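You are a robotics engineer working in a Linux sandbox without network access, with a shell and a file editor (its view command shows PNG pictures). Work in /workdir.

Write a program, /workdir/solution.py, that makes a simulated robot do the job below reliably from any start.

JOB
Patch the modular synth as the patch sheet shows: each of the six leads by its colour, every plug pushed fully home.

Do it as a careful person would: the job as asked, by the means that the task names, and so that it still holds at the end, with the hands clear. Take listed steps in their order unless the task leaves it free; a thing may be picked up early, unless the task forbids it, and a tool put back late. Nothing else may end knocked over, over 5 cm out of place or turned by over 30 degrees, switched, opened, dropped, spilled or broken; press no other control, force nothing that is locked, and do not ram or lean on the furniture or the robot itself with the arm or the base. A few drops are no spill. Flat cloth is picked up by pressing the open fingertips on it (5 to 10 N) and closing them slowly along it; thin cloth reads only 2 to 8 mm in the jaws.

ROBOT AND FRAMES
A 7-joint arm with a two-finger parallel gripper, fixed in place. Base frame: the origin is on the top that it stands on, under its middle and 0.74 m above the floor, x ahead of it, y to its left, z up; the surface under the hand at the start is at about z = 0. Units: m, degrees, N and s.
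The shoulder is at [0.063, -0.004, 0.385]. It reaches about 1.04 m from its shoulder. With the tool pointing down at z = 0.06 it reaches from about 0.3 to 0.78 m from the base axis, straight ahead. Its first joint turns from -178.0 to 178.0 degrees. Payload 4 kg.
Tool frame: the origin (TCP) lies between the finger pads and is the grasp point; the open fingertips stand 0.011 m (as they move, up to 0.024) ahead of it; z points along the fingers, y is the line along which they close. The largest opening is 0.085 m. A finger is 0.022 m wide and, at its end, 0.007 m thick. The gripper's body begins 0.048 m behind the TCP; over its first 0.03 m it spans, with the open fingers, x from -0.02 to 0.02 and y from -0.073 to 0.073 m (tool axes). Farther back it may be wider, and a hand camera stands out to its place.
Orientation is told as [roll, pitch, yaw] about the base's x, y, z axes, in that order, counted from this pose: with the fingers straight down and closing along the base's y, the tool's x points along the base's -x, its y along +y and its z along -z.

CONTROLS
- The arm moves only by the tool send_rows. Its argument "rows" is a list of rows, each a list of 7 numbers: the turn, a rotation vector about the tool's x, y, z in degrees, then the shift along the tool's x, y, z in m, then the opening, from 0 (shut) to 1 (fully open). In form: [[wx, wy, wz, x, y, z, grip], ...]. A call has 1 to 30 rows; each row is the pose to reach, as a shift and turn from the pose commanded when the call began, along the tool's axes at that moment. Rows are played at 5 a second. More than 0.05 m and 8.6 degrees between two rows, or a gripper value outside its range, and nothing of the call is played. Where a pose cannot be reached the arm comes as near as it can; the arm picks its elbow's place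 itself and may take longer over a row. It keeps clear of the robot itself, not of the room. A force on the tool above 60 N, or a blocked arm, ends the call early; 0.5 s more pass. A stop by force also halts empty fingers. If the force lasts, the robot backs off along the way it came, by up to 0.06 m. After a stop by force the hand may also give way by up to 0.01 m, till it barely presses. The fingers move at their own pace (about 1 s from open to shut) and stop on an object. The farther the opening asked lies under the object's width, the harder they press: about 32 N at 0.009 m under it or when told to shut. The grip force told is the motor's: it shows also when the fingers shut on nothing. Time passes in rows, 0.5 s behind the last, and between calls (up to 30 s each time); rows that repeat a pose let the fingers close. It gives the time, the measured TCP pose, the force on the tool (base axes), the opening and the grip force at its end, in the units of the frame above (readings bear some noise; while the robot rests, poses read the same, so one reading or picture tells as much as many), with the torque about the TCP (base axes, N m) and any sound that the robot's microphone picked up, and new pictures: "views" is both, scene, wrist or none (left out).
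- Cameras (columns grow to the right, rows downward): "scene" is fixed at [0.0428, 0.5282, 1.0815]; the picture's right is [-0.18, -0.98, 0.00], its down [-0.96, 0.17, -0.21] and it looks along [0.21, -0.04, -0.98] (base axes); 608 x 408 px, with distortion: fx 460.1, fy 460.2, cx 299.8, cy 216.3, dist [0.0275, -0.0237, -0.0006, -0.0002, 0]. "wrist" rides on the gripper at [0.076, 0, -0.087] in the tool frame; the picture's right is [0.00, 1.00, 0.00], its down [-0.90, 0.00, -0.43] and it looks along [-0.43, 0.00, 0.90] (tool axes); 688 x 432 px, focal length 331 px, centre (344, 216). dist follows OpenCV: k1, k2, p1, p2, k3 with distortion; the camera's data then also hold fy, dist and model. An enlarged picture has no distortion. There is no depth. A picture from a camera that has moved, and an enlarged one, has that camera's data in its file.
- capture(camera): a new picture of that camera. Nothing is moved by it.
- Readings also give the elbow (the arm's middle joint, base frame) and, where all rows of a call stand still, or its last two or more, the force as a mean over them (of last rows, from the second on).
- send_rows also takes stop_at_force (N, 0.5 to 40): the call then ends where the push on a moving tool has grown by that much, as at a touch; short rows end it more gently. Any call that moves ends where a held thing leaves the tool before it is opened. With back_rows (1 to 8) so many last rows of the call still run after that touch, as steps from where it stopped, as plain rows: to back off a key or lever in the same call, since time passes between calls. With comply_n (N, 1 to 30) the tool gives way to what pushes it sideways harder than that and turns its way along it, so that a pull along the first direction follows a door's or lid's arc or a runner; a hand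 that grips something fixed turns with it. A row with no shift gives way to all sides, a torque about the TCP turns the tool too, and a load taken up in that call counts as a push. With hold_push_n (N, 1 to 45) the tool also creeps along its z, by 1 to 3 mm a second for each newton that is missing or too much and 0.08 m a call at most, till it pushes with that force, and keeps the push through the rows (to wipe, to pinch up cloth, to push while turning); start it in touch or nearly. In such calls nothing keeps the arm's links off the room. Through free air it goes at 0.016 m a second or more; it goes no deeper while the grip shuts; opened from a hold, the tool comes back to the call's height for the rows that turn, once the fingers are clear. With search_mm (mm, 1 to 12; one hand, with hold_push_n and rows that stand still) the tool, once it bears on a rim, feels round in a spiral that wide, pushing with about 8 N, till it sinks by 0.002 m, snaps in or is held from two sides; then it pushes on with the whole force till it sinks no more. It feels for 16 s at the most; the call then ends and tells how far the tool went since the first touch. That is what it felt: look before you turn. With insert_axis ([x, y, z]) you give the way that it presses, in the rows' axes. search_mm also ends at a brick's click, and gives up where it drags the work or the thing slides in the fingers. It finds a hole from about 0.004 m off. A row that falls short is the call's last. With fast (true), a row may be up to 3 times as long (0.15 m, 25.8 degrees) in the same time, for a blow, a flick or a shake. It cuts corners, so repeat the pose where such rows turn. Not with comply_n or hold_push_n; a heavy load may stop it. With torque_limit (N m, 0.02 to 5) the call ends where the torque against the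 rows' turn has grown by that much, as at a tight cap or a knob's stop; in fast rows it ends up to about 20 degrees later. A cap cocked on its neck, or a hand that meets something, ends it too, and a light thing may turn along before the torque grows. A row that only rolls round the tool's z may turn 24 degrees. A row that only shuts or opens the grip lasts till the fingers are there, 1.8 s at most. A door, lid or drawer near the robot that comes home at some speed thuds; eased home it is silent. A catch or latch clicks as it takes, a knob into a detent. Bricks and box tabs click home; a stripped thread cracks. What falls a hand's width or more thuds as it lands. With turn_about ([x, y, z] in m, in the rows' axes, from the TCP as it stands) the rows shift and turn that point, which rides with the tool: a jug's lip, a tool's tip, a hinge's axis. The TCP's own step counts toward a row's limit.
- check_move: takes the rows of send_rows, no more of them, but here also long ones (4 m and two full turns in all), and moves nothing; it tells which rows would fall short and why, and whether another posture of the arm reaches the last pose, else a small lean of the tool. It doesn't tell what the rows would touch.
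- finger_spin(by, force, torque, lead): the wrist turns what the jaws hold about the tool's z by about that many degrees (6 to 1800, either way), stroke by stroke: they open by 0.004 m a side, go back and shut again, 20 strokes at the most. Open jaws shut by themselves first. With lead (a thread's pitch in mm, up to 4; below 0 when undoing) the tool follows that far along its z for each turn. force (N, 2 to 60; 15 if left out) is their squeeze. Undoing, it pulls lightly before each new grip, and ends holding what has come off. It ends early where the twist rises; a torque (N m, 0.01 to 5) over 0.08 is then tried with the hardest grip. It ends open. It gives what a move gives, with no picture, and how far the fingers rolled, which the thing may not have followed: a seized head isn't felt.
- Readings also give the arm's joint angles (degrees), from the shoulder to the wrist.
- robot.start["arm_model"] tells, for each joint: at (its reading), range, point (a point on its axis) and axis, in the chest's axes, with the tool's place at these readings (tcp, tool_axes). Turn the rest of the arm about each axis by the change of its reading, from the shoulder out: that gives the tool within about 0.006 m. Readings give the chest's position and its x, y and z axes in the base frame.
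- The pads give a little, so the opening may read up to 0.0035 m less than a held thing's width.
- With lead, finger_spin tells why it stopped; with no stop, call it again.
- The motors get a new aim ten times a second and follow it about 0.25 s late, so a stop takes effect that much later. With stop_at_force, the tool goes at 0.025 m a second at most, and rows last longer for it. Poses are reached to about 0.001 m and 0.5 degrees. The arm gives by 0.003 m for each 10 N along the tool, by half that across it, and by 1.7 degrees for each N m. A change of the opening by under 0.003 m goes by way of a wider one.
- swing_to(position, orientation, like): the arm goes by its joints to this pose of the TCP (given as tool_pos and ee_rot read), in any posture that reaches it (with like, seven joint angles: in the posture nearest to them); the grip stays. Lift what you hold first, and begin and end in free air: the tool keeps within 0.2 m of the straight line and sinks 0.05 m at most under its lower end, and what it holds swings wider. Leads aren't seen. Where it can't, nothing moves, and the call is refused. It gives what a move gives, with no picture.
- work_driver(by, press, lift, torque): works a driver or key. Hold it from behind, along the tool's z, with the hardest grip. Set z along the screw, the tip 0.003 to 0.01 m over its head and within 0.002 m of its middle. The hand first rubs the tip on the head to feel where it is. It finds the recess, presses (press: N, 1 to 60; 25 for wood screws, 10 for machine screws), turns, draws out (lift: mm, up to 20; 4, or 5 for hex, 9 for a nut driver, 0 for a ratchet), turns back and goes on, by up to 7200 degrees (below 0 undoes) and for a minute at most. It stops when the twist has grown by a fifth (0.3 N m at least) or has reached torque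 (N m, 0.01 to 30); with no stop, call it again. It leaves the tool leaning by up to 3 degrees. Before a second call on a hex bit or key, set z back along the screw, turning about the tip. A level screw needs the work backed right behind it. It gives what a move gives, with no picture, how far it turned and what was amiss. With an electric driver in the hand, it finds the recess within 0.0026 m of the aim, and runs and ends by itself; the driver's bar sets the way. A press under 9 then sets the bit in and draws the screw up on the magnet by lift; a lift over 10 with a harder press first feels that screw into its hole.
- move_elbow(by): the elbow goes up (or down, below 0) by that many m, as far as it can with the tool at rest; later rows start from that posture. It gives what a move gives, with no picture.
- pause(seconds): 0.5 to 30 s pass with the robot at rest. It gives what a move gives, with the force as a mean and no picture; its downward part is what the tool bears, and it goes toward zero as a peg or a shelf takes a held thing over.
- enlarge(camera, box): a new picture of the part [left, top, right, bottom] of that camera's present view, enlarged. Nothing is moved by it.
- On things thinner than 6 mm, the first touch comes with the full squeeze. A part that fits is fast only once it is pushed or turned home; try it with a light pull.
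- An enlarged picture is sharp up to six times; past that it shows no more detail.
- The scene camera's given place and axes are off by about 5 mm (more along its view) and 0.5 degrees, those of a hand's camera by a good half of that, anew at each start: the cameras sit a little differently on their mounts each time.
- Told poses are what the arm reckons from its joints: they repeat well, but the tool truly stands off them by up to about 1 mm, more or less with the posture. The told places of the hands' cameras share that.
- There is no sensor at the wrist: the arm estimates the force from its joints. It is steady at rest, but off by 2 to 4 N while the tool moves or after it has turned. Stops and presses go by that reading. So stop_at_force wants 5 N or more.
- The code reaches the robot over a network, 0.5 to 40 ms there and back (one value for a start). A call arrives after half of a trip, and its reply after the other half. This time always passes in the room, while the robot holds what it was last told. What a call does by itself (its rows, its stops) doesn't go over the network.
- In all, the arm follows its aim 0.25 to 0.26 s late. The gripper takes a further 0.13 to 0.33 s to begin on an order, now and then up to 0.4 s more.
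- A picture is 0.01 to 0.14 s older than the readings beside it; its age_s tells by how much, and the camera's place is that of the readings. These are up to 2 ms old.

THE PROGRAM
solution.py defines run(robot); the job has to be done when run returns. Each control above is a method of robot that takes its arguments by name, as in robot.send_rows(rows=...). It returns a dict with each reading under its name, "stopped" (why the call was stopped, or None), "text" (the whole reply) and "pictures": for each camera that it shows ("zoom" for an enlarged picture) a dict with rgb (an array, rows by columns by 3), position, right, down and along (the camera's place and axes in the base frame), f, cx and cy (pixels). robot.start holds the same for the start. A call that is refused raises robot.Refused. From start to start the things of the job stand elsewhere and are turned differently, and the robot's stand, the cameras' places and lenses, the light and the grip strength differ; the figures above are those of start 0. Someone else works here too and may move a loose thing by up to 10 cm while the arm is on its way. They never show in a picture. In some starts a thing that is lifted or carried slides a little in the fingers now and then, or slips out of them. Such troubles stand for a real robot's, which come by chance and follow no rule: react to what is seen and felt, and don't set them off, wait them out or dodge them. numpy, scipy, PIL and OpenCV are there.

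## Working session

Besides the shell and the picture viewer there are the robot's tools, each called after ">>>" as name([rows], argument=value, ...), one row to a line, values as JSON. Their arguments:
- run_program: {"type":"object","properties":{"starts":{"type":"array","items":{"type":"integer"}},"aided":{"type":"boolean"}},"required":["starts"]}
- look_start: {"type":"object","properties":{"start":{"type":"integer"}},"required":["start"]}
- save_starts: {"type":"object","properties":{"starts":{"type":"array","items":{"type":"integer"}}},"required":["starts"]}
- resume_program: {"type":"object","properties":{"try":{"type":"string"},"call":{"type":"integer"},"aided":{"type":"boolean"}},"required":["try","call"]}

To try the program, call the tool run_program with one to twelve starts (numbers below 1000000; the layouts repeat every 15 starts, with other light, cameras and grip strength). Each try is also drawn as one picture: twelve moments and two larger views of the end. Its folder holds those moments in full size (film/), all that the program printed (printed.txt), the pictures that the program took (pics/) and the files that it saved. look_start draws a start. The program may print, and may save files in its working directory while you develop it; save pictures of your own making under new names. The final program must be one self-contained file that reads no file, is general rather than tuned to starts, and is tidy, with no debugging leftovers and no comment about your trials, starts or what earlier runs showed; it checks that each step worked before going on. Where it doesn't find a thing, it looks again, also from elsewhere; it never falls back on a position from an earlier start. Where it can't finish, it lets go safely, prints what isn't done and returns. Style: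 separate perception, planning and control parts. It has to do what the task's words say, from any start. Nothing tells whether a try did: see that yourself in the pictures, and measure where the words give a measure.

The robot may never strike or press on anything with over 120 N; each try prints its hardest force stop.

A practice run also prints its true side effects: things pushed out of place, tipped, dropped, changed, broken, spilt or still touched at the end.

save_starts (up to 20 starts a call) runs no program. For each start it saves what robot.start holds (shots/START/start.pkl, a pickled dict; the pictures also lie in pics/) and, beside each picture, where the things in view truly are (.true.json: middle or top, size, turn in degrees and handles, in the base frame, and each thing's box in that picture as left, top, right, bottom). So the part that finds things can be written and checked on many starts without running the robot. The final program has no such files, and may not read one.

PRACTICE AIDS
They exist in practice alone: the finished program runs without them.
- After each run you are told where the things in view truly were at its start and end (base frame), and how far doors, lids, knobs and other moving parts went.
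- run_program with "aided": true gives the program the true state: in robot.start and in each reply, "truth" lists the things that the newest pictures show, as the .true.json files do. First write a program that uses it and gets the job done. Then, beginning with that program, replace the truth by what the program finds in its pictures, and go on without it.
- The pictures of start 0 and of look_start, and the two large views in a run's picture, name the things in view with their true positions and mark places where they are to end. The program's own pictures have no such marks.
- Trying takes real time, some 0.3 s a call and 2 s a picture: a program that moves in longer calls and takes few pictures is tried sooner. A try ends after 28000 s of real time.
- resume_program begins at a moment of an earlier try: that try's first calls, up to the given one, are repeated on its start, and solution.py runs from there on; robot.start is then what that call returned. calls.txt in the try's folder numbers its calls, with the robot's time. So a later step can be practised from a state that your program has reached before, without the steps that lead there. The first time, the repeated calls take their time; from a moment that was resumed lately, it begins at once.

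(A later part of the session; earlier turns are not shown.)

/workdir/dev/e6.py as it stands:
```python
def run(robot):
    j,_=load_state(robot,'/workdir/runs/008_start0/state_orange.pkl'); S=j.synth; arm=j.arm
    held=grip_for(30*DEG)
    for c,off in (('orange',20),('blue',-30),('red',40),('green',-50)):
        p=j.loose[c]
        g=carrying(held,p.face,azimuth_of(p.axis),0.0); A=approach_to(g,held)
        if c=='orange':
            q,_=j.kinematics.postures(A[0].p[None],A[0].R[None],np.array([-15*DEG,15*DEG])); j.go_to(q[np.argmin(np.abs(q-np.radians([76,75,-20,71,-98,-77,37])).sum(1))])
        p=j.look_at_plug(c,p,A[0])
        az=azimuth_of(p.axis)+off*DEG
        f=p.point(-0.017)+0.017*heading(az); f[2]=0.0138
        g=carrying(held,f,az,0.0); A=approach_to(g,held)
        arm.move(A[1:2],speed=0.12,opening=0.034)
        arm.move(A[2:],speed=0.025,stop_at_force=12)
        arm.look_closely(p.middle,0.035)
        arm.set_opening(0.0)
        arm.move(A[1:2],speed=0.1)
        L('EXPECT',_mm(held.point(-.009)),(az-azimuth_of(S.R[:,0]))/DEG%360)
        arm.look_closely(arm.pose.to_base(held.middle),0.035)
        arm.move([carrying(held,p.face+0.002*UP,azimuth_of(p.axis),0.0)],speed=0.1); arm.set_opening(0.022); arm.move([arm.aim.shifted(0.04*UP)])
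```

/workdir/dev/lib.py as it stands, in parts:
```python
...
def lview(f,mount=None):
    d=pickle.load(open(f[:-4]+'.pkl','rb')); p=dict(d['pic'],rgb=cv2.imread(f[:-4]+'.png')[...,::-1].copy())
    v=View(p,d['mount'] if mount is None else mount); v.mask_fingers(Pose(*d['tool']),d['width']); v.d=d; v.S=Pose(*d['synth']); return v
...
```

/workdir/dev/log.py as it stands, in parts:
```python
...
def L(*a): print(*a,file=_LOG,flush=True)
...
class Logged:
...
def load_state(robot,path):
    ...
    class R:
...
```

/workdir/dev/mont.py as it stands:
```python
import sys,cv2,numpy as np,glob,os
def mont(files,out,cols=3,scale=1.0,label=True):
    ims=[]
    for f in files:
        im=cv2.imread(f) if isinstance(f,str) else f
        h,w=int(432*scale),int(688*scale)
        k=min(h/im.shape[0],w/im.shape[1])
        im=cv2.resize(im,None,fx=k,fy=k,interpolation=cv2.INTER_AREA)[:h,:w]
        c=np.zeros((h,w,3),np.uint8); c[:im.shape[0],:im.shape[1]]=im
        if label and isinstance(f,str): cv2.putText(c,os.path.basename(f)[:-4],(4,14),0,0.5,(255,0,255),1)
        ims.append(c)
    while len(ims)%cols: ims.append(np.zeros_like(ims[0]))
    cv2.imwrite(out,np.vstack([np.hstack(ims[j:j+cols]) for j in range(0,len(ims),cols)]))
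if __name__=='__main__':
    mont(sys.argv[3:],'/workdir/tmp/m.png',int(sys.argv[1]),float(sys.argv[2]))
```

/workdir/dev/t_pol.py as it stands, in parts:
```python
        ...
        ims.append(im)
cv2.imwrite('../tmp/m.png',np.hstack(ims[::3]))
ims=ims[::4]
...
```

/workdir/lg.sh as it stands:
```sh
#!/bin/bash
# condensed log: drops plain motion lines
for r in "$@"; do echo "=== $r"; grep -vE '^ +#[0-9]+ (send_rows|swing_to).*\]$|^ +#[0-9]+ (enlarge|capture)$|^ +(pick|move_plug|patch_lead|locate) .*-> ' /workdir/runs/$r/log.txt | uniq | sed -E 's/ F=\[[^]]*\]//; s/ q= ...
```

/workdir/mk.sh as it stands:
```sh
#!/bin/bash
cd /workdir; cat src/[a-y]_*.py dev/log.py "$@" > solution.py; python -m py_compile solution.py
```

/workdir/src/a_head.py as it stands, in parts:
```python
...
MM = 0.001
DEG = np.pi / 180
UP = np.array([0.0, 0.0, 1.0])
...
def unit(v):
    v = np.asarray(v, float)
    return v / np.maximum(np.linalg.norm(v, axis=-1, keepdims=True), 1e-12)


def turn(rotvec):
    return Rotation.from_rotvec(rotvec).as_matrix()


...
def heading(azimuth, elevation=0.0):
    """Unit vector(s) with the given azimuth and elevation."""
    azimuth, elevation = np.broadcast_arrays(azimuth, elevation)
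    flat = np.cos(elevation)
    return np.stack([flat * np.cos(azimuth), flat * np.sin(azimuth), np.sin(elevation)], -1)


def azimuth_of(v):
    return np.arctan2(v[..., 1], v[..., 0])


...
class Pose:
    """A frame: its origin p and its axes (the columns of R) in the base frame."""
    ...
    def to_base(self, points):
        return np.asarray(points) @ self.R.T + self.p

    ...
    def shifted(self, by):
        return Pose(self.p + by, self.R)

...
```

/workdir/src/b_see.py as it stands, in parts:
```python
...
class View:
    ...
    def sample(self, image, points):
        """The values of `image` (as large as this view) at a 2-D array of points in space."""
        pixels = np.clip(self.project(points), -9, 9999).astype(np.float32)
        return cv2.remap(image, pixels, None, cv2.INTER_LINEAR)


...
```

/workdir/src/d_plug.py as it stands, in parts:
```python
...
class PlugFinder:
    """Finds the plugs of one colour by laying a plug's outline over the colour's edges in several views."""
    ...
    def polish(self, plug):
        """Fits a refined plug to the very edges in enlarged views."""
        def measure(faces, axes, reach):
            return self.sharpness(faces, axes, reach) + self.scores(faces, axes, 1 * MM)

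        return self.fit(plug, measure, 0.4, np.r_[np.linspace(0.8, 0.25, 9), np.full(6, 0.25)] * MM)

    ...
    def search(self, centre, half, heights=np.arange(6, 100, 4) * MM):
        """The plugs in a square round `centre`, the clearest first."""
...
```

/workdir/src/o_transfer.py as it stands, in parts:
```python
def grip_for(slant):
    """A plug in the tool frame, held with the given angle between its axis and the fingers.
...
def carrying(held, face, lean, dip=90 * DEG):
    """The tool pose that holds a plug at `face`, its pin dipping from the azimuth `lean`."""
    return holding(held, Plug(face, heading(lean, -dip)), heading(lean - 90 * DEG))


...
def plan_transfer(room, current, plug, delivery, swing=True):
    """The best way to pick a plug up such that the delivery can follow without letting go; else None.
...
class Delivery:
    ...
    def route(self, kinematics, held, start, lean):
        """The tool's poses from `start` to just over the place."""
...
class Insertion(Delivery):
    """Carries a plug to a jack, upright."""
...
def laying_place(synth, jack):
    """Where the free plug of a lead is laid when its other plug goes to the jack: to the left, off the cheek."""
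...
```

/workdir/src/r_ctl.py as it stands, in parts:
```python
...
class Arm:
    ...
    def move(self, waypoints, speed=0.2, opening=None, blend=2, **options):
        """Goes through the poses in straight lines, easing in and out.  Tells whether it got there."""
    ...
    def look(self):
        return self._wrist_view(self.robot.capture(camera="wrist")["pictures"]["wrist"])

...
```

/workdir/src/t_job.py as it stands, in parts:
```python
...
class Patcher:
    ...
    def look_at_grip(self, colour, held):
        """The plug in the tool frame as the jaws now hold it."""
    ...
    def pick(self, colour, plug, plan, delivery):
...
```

View /workdir/tmp/m1.png

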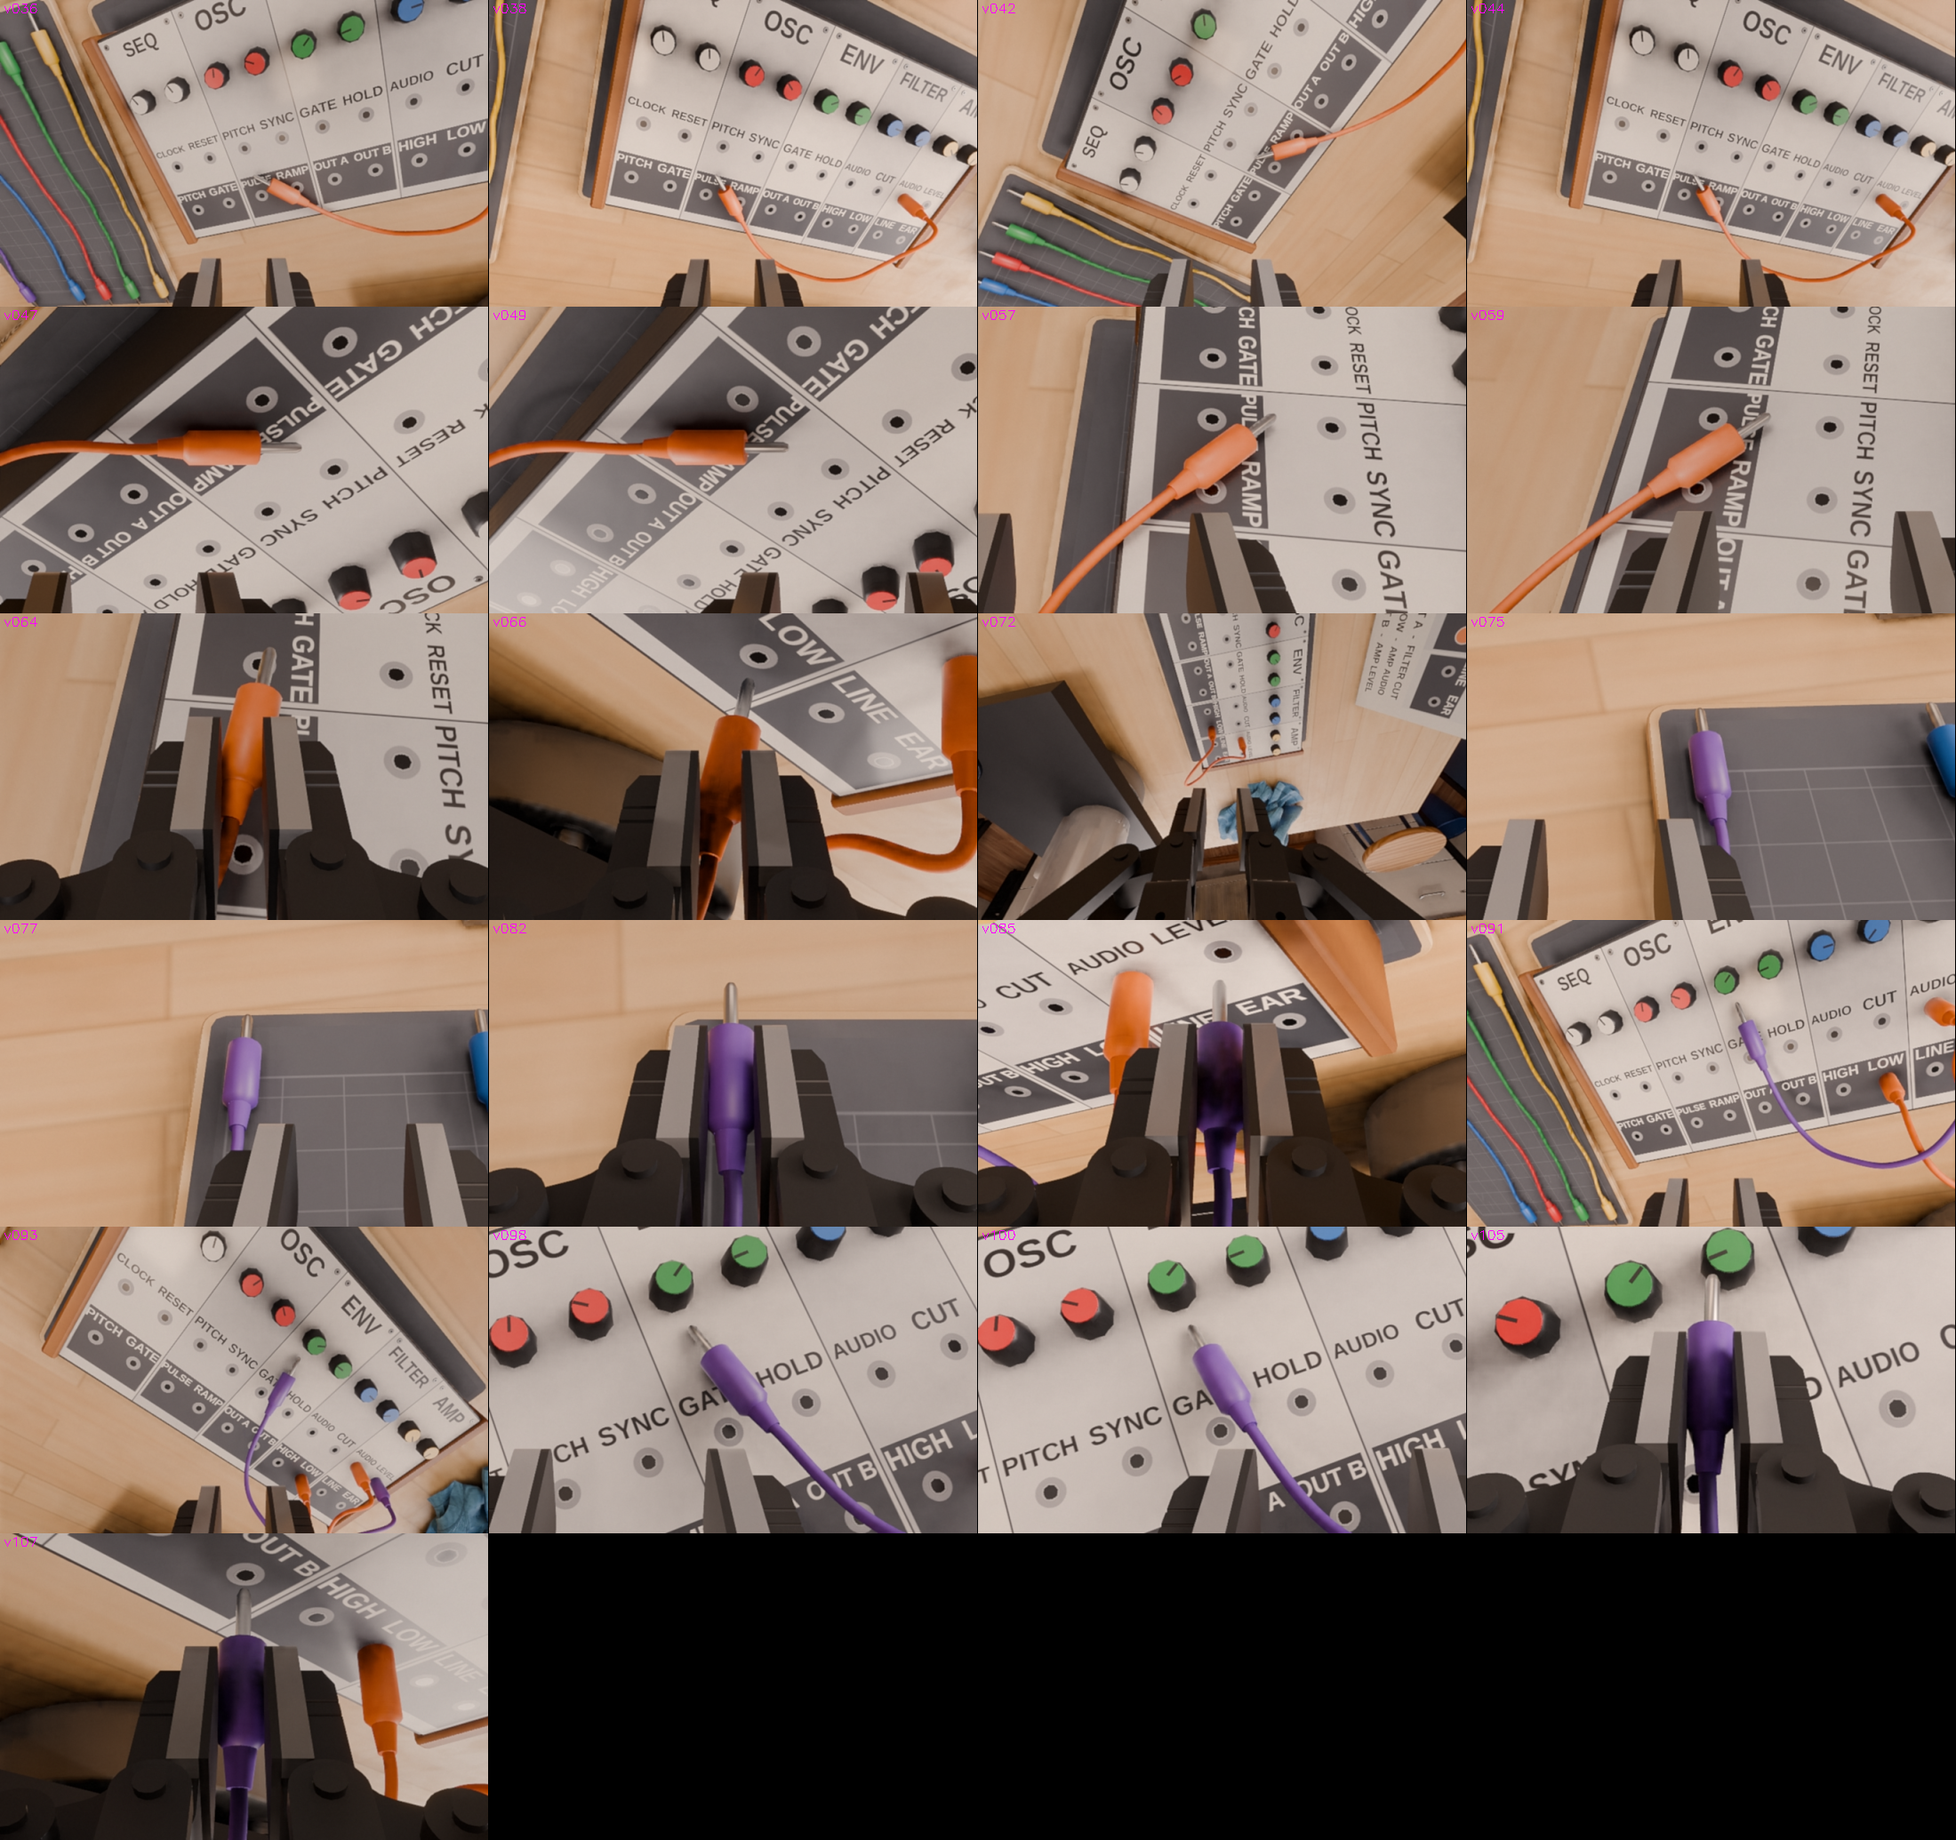

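View /workdir/tmp/m.png

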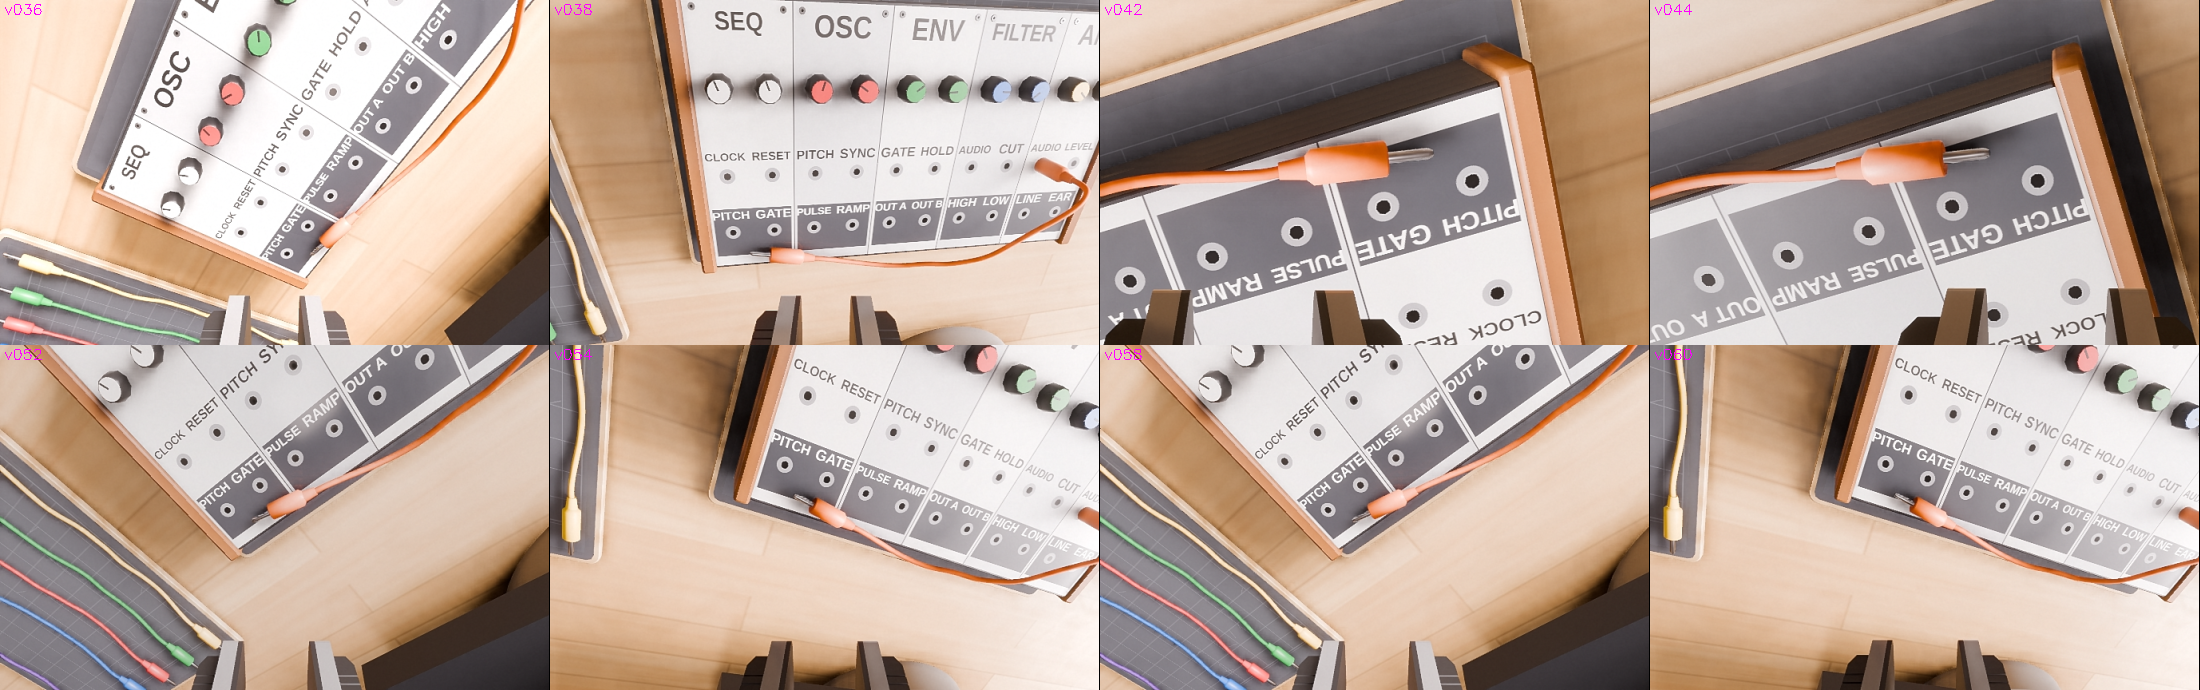

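```bash
cd /workdir; ls runs/011_start0/film; cat > dev/e8.py <<'EOF'
def run(robot):
    j,_=load_state(robot,'/workdir/runs/011_start0/state_purple.pkl'); S=j.synth; arm=j.arm
    arm.reading=robot.start; arm.aim=arm.pose; arm.opening=0.0; j.robot.n=109
    print(robot.start['text'])
    j.look_at_grip('purple',grip_for(30*DEG))
    arm.move([arm.aim.shifted(0.012*UP)],speed=0.03)
    j.look_at_grip('purple',grip_for(30*DEG))
    print([t['name'] for t in j.robot.truth])
EOF
./mk.sh dev/e8.py
```

```text
00_0s.png
01_13s.png
02_43s.png
03_59s.png
04_72s.png
05_91s.png
06_104s.png
07_129s.png
08_149s.png
09_170s.png
10_204s.png
11_223s.png
```

>>> resume_program(try="011_start0", call=109, aided=true)

```text
start 0: the program ran to its end; ended at 224 s after 3 calls; force stops 0; side effects: rack purple cable a is still touched; picture: runs/012_start0/film.png
truly, at the start (base frame, m): yellow patch lead middle [0.293, 0.401, 0.012]; yellow patch plug middle [0.161, 0.417, 0.014], turned -97.0 degrees; yellow patch plug middle [0.425, 0.384, 0.014], turned -97.0 degrees; green patch lead middle [0.298, 0.44, 0.012]; green patch plug middle [0.166, 0.457, 0.014], turned -97.0 degrees; green patch plug middle [0.43, 0.424, 0.014], turned -97.0 degrees; red patch lead middle [0.303, 0.48, 0.012]; red patch plug middle [0.171, 0.497, 0.014], turned -97.0 degrees; red patch plug middle [0.435, 0.464, 0.014], turned -97.0 degrees; blue patch lead middle [0.308, 0.52, 0.012]; blue patch plug middle [0.176, 0.536, 0.014], turned -97.0 degrees; blue patch plug middle [0.44, 0.503, 0.014], turned -97.0 degrees; orange patch lead middle [0.313, 0.56, 0.012]; orange patch plug middle [0.181, 0.576, 0.014], turned -97.0 degrees; orange patch plug middle [0.445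, 0.543, 0.014], turned -97.0 degrees; purple patch lead middle [0.318, 0.599, 0.012]
truly, at the end (base frame, m): yellow patch lead middle [0.293, 0.401, 0.012]; yellow patch plug middle [0.161, 0.417, 0.014], turned -97.0 degrees; yellow patch plug middle [0.425, 0.384, 0.014], turned -97.0 degrees; green patch lead middle [0.298, 0.44, 0.012]; green patch plug middle [0.166, 0.457, 0.014], turned -97.0 degrees; green patch plug middle [0.43, 0.424, 0.014], turned -97.0 degrees; red patch lead middle [0.303, 0.48, 0.012]; red patch plug middle [0.171, 0.497, 0.014], turned -97.0 degrees; red patch plug middle [0.435, 0.464, 0.014], turned -97.0 degrees; blue patch lead middle [0.308, 0.52, 0.012]; blue patch plug middle [0.176, 0.536, 0.014], turned -97.0 degrees; blue patch plug middle [0.44, 0.503, 0.014], turned -97.0 degrees; orange patch lead middle [0.26, 0.082, 0.106]; orange patch plug middle [0.271, 0.107, 0.064], turned 121.0 degrees; orange patch plug middle [0.311, 0.079, 0.064], turned -107.0 degrees; purple patch lead middle [0.264, 0.093, 0.133]
clock: 222.6
tool_pos: [0.282, 0.1693, 0.0958]
ee_rot: [-1.5, -29.8, -134.9]
contact_force: [4.1, -1.0, 6.5]
mean force: [0.75, -0.28, 6.4]
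moment: [-0.16, 0.19, -0.16]
gripper_width: 0.0106
grip_force: 32.1
joint angles: [1.8, 72.9, -63.8, 108.1, -126.3, -77.4, 131.2]
elbow: [0.4608, 0.004, 0.5141]
joints allow a turn about the tool's z of: [350.0, -60.0]
the tool went since the first touch: [-0.0009, -0.005, -0.0038]
chest position: [0.0001, -0.0, 0.3846]
chest axes: [[1.0, 0.0, 0.0001], [0.0, 1.0, 0.0], [-0.0001, 0.0, 1.0]]
['yellow patch lead', 'yellow patch plug', 'yellow patch plug', 'green patch lead', 'green patch plug', 'green patch plug', 'red patch lead', 'red patch plug', 'red patch plug', 'blue patch lead', 'blue patch plug', 'blue patch plug', 'orange patch lead', 'orange patch plug', 'orange patch plug', 'purple patch lead']
```

```bash
cd /workdir; cat runs/012_start0/log.txt; python dev/mont.py 3 1 runs/011_start0/v107.png runs/012_start0/v*.png
```

```text
      #110 enlarge
 look_at_grip purple -> Held[c(-2.6 0.2 27.6) pitch30.0 yaw0.0 s0.43] 0.1s
      #111 send_rows4 t=224.0 p=(134.6 8.2 50.6) F=[1.2, -0.2, -1.0] w=0.0106 q=[1, 72, -65, 108, -128, -78, 132]
      #112 enlarge
 look_at_grip purple -> Held[c(-2.7 0.8 27.5) pitch30.0 yaw1.0 s0.37] 0.1s
```

View /workdir/tmp/m.png

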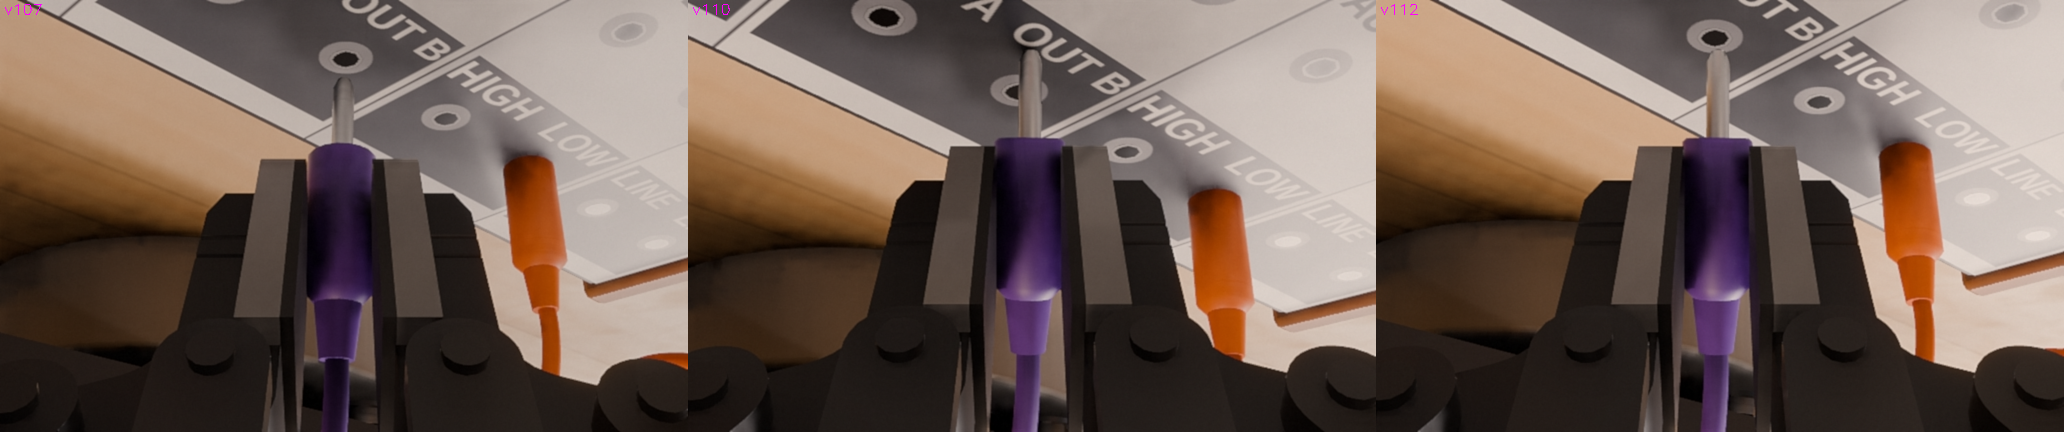

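```bash
cd /workdir/dev; cat > t_prof.py <<'EOF'
from lib import *
ims=[]
for r,a,b,c0 in [('009_start0',40,42,(13,19,5)),('008_start0',40,42,(76,39,5)),('011_start0',47,49,(73,4,5)),('011_start0',57,59,(73,4,5)),('011_start0',98,100,(120,58,6))]:
    vs=[lview(f'../runs/{r}/v{k:03d}.png') for k in (a,b)]; c=vs[0].d['colour']
    F=PlugFinder(vs,c); q=F.polish(F.search(vs[0].S.to_base(np.array(c0)*MM),0.04)[0])
    v=vs[0]; side=unit(np.cross(q.axis,q.face-v.camera.p))
    print(np.degrees(np.arccos(q.axis@unit(q.middle-v.camera.p))))
    A,Lt=np.meshgrid(np.arange(-40,18,1/28),np.arange(-7,7,1/14))
    im=(v.sample(v.rgb,q.face+A[...,None]*MM*q.axis+Lt[...,None]*MM*side)[...,::-1]*255).astype(np.uint8).copy()
    for a in range(-40,18):
        x=(a+40)*28; cv2.line(im,(x,0),(x,6),(255,255,0),1); cv2.circle(im,(x,98),1,(255,255,0),-1)
        if a%2==0: cv2.putText(im,str(a),(x-12,18),0,0.4,(255,255,0),1)
    for a,r in [(14,0.5),(12.5,1.75),(0,1.75),(0,5),(-.6,5.5),(-22.5,5.5),(-24.5,3.6),(-32,2.7),(-32,1.8),(-36,1.8)]:
        for s in (-1,1): cv2.circle(im,(int((a+40)*28),int((7+s*r)*14)),2,(0,255,0),-1)
    ims.append(im)
cv2.imwrite('../tmp/m.png',np.vstack(ims))
EOF
python t_prof.py
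```

```text
100.45482809440038
104.69936680986595
80.77070581427422
62.56684956010709
66.09314369559804
```

View /workdir/tmp/m.png

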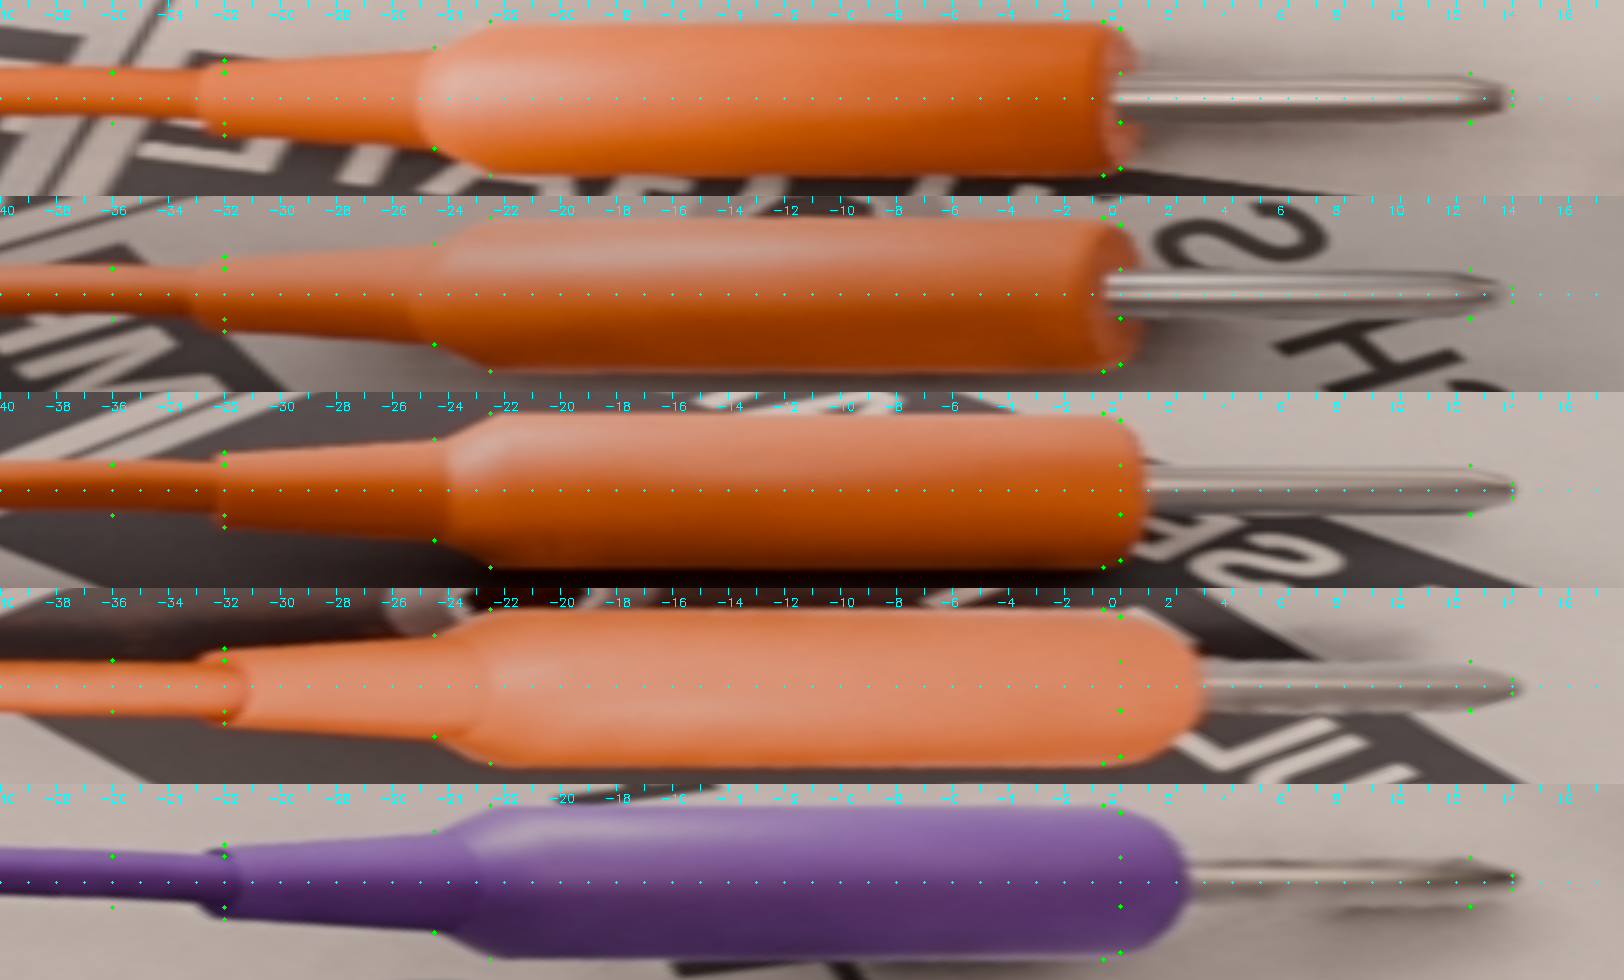

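```bash
cd /workdir; cat > dev/e9.py <<'EOF'
def run(robot):
    j,_=load_state(robot,'/workdir/runs/011_start0/state_orange.pkl'); S=j.synth; arm=j.arm; K=j.kinematics
    c='orange'; a0=azimuth_of(S.R[:,0])
    d=Insertion(S,(1,8),None,laying_place(S,(1,8)))
    plan=plan_transfer(j.room,arm.posture,j.loose[c],d)
    held,lean=j.pick(c,j.loose[c],plan,d)
    arm.move(d.route(K,held,arm.aim,lean)[:2],speed=0.14,blend=4)
    def P(face,n,droop,tilt):
        f=S.to_base(np.array(face)*MM); p=carrying(held,f,a0+n*DEG); T=turn(tilt*DEG*np.cross(UP,heading(a0+droop*DEG)))
        return Pose(f+T@(p.p-f),T@p.R)
    for n0,n,droop,tip,via in [(60,60,150,(30,45),70),(60,60,180,(20,50),50),(105,105,170,(30,45),70),(60,60,150,(40,20),130),(105,105,170,(40,20),130),(-30,60,150,(30,45),70),(60,60,240,(10,60),60),(140,105,200,(40,20),130)]:
        L('VARIANT',n0,n,droop,tip,via)
        o=np.array(tip)-60*heading(droop*DEG)[:2]
        arm.move([P((*o,285),n0,droop,30)],speed=0.14,blend=4)
        arm.move([P((*o,215),n0,droop,30)],speed=0.14,blend=4)
        arm.look()
        arm.move([P((*o,195),n0,droop,30),P((150,via,140),n0,droop,20),P((224,40,75),n,droop,0),P((224,40,16),n,droop,0)],speed=0.14,blend=4)
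        j.robot.pause(seconds=2)
        j.robot.enlarge(camera='scene',box=[330,80,530,260])
        arm.move([P((224,40,75),n,droop,0),P((150,50,200),n,droop,10),P((100,50,285),n,droop,20)],speed=0.14,blend=4)
EOF
./mk.sh dev/e9.py
```

```text
(no output)
```

>>> resume_program(try="011_start0", call=17, aided=true)

```text
start 0: the program ran to its end; ended at 182 s after 67 calls; force stops 0; side effects: rack orange cable b is still touched; picture: runs/013_start0/film.png
truly, at the start (base frame, m): yellow patch lead middle [0.293, 0.401, 0.012]; yellow patch plug middle [0.161, 0.417, 0.014], turned -97.0 degrees; yellow patch plug middle [0.425, 0.384, 0.014], turned -97.0 degrees; green patch lead middle [0.298, 0.44, 0.012]; green patch plug middle [0.166, 0.457, 0.014], turned -97.0 degrees; green patch plug middle [0.43, 0.424, 0.014], turned -97.0 degrees; red patch lead middle [0.303, 0.48, 0.012]; red patch plug middle [0.171, 0.497, 0.014], turned -97.0 degrees; red patch plug middle [0.435, 0.464, 0.014], turned -97.0 degrees; blue patch lead middle [0.308, 0.52, 0.012]; blue patch plug middle [0.176, 0.536, 0.014], turned -97.0 degrees; blue patch plug middle [0.44, 0.503, 0.014], turned -97.0 degrees; orange patch lead middle [0.313, 0.56, 0.012]; orange patch plug middle [0.181, 0.576, 0.014], turned -97.0 degrees; orange patch plug middle [0.445, 0.543, 0.014], turned -97.0 degrees; purple patch lead middle [0.318, 0.599, 0.012]
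truly, at the end (base frame, m): yellow patch lead middle [0.293, 0.401, 0.012]; yellow patch plug middle [0.161, 0.417, 0.014], turned -97.0 degrees; yellow patch plug middle [0.425, 0.384, 0.014], turned -97.0 degrees; green patch lead middle [0.298, 0.44, 0.012]; green patch plug middle [0.166, 0.457, 0.014], turned -97.0 degrees; green patch plug middle [0.43, 0.424, 0.014], turned -97.0 degrees; red patch lead middle [0.303, 0.48, 0.012]; red patch plug middle [0.171, 0.497, 0.014], turned -97.0 degrees; red patch plug middle [0.435, 0.464, 0.014], turned -97.0 degrees; blue patch lead middle [0.308, 0.52, 0.012]; blue patch plug middle [0.176, 0.536, 0.014], turned -97.0 degrees; blue patch plug middle [0.44, 0.503, 0.014], turned -97.0 degrees; orange patch lead middle [0.296, 0.225, 0.295]; orange patch plug middle [0.283, 0.233, 0.165], turned -117.0 degrees; orange patch plug middle [0.326, 0.207, 0.349], turned -62.0 degrees; purple patch lead middle [0.318, 0.599, 0.012]
```

```bash
cd /workdir; ./lg.sh 013_start0 | tail -n +14 | grep -v "tool c"; python dev/mont.py 4 0.75 $(ls runs/013_start0/v*.png | tail -n +4)
```

```text
 true orange c(28.2 4.6 39.3) az10|190 dip87 
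 #33 pause t=61.8 p=(234.3 58.6 44.2) w=0.0106
 true orange c(20.3 -22.4 6.3) az12|192 dip0 
VARIANT 60 60 180 (20, 50) 50
 true orange c(36.0 32.7 34.3) az22|202 dip88 
 #40 pause t=76.9 p=(233.3 58.5 44.4) w=0.0106
 true orange c(17.0 27.6 6.3) az172|352 dip0 
VARIANT 105 105 170 (30, 45) 70
 true orange c(62.2 5.9 38.3) az52|232 dip88 
 #47 pause t=92.7 p=(219.9 59.9 44.3) w=0.0106
 true orange c(77.2 2.0 6.3) az148|328 dip0 
VARIANT 60 60 150 (40, 20) 130
 true orange c(50.3 -15.2 35.3) az13|193 dip88 
 #54 pause t=109.0 p=(233.7 58.2 44.5) w=0.0106
 true orange c(26.3 -22.4 6.3) az11|191 dip0 
VARIANT 105 105 170 (40, 20) 130
 true orange c(73.3 -16.0 37.3) az53|233 dip88 
 #61 pause t=125.1 p=(220.1 60.0 44.8) w=0.0106
 true orange c(62.3 -19.1 6.3) az168|348 dip0 
VARIANT -30 60 150 (30, 45) 70
 true orange c(53.8 49.8 33.3) az131|311 dip88 
 #68 pause t=144.6 p=(233.7 58.5 44.6) w=0.0106
 true orange c(20.2 5.6 6.3) az178|358 dip0 
VARIANT 60 60 240 (10, 60) 60
 true orange c(9.6 84.5 33.3) az41|221 dip88 
 #75 pause t=160.3 p=(234.2 58.5 44.3) w=0.0106
 true orange c(30.7 74.7 6.3) az153|333 dip0 
VARIANT 140 105 200 (40, 20) 130
 true orange c(91.2 5.1 38.3) az88|268 dip88 
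 #82 pause t=177.6 p=(220.1 59.8 44.2) w=0.0106
 true orange c(80.2 3.0 6.3) az145|325 dip0 
```

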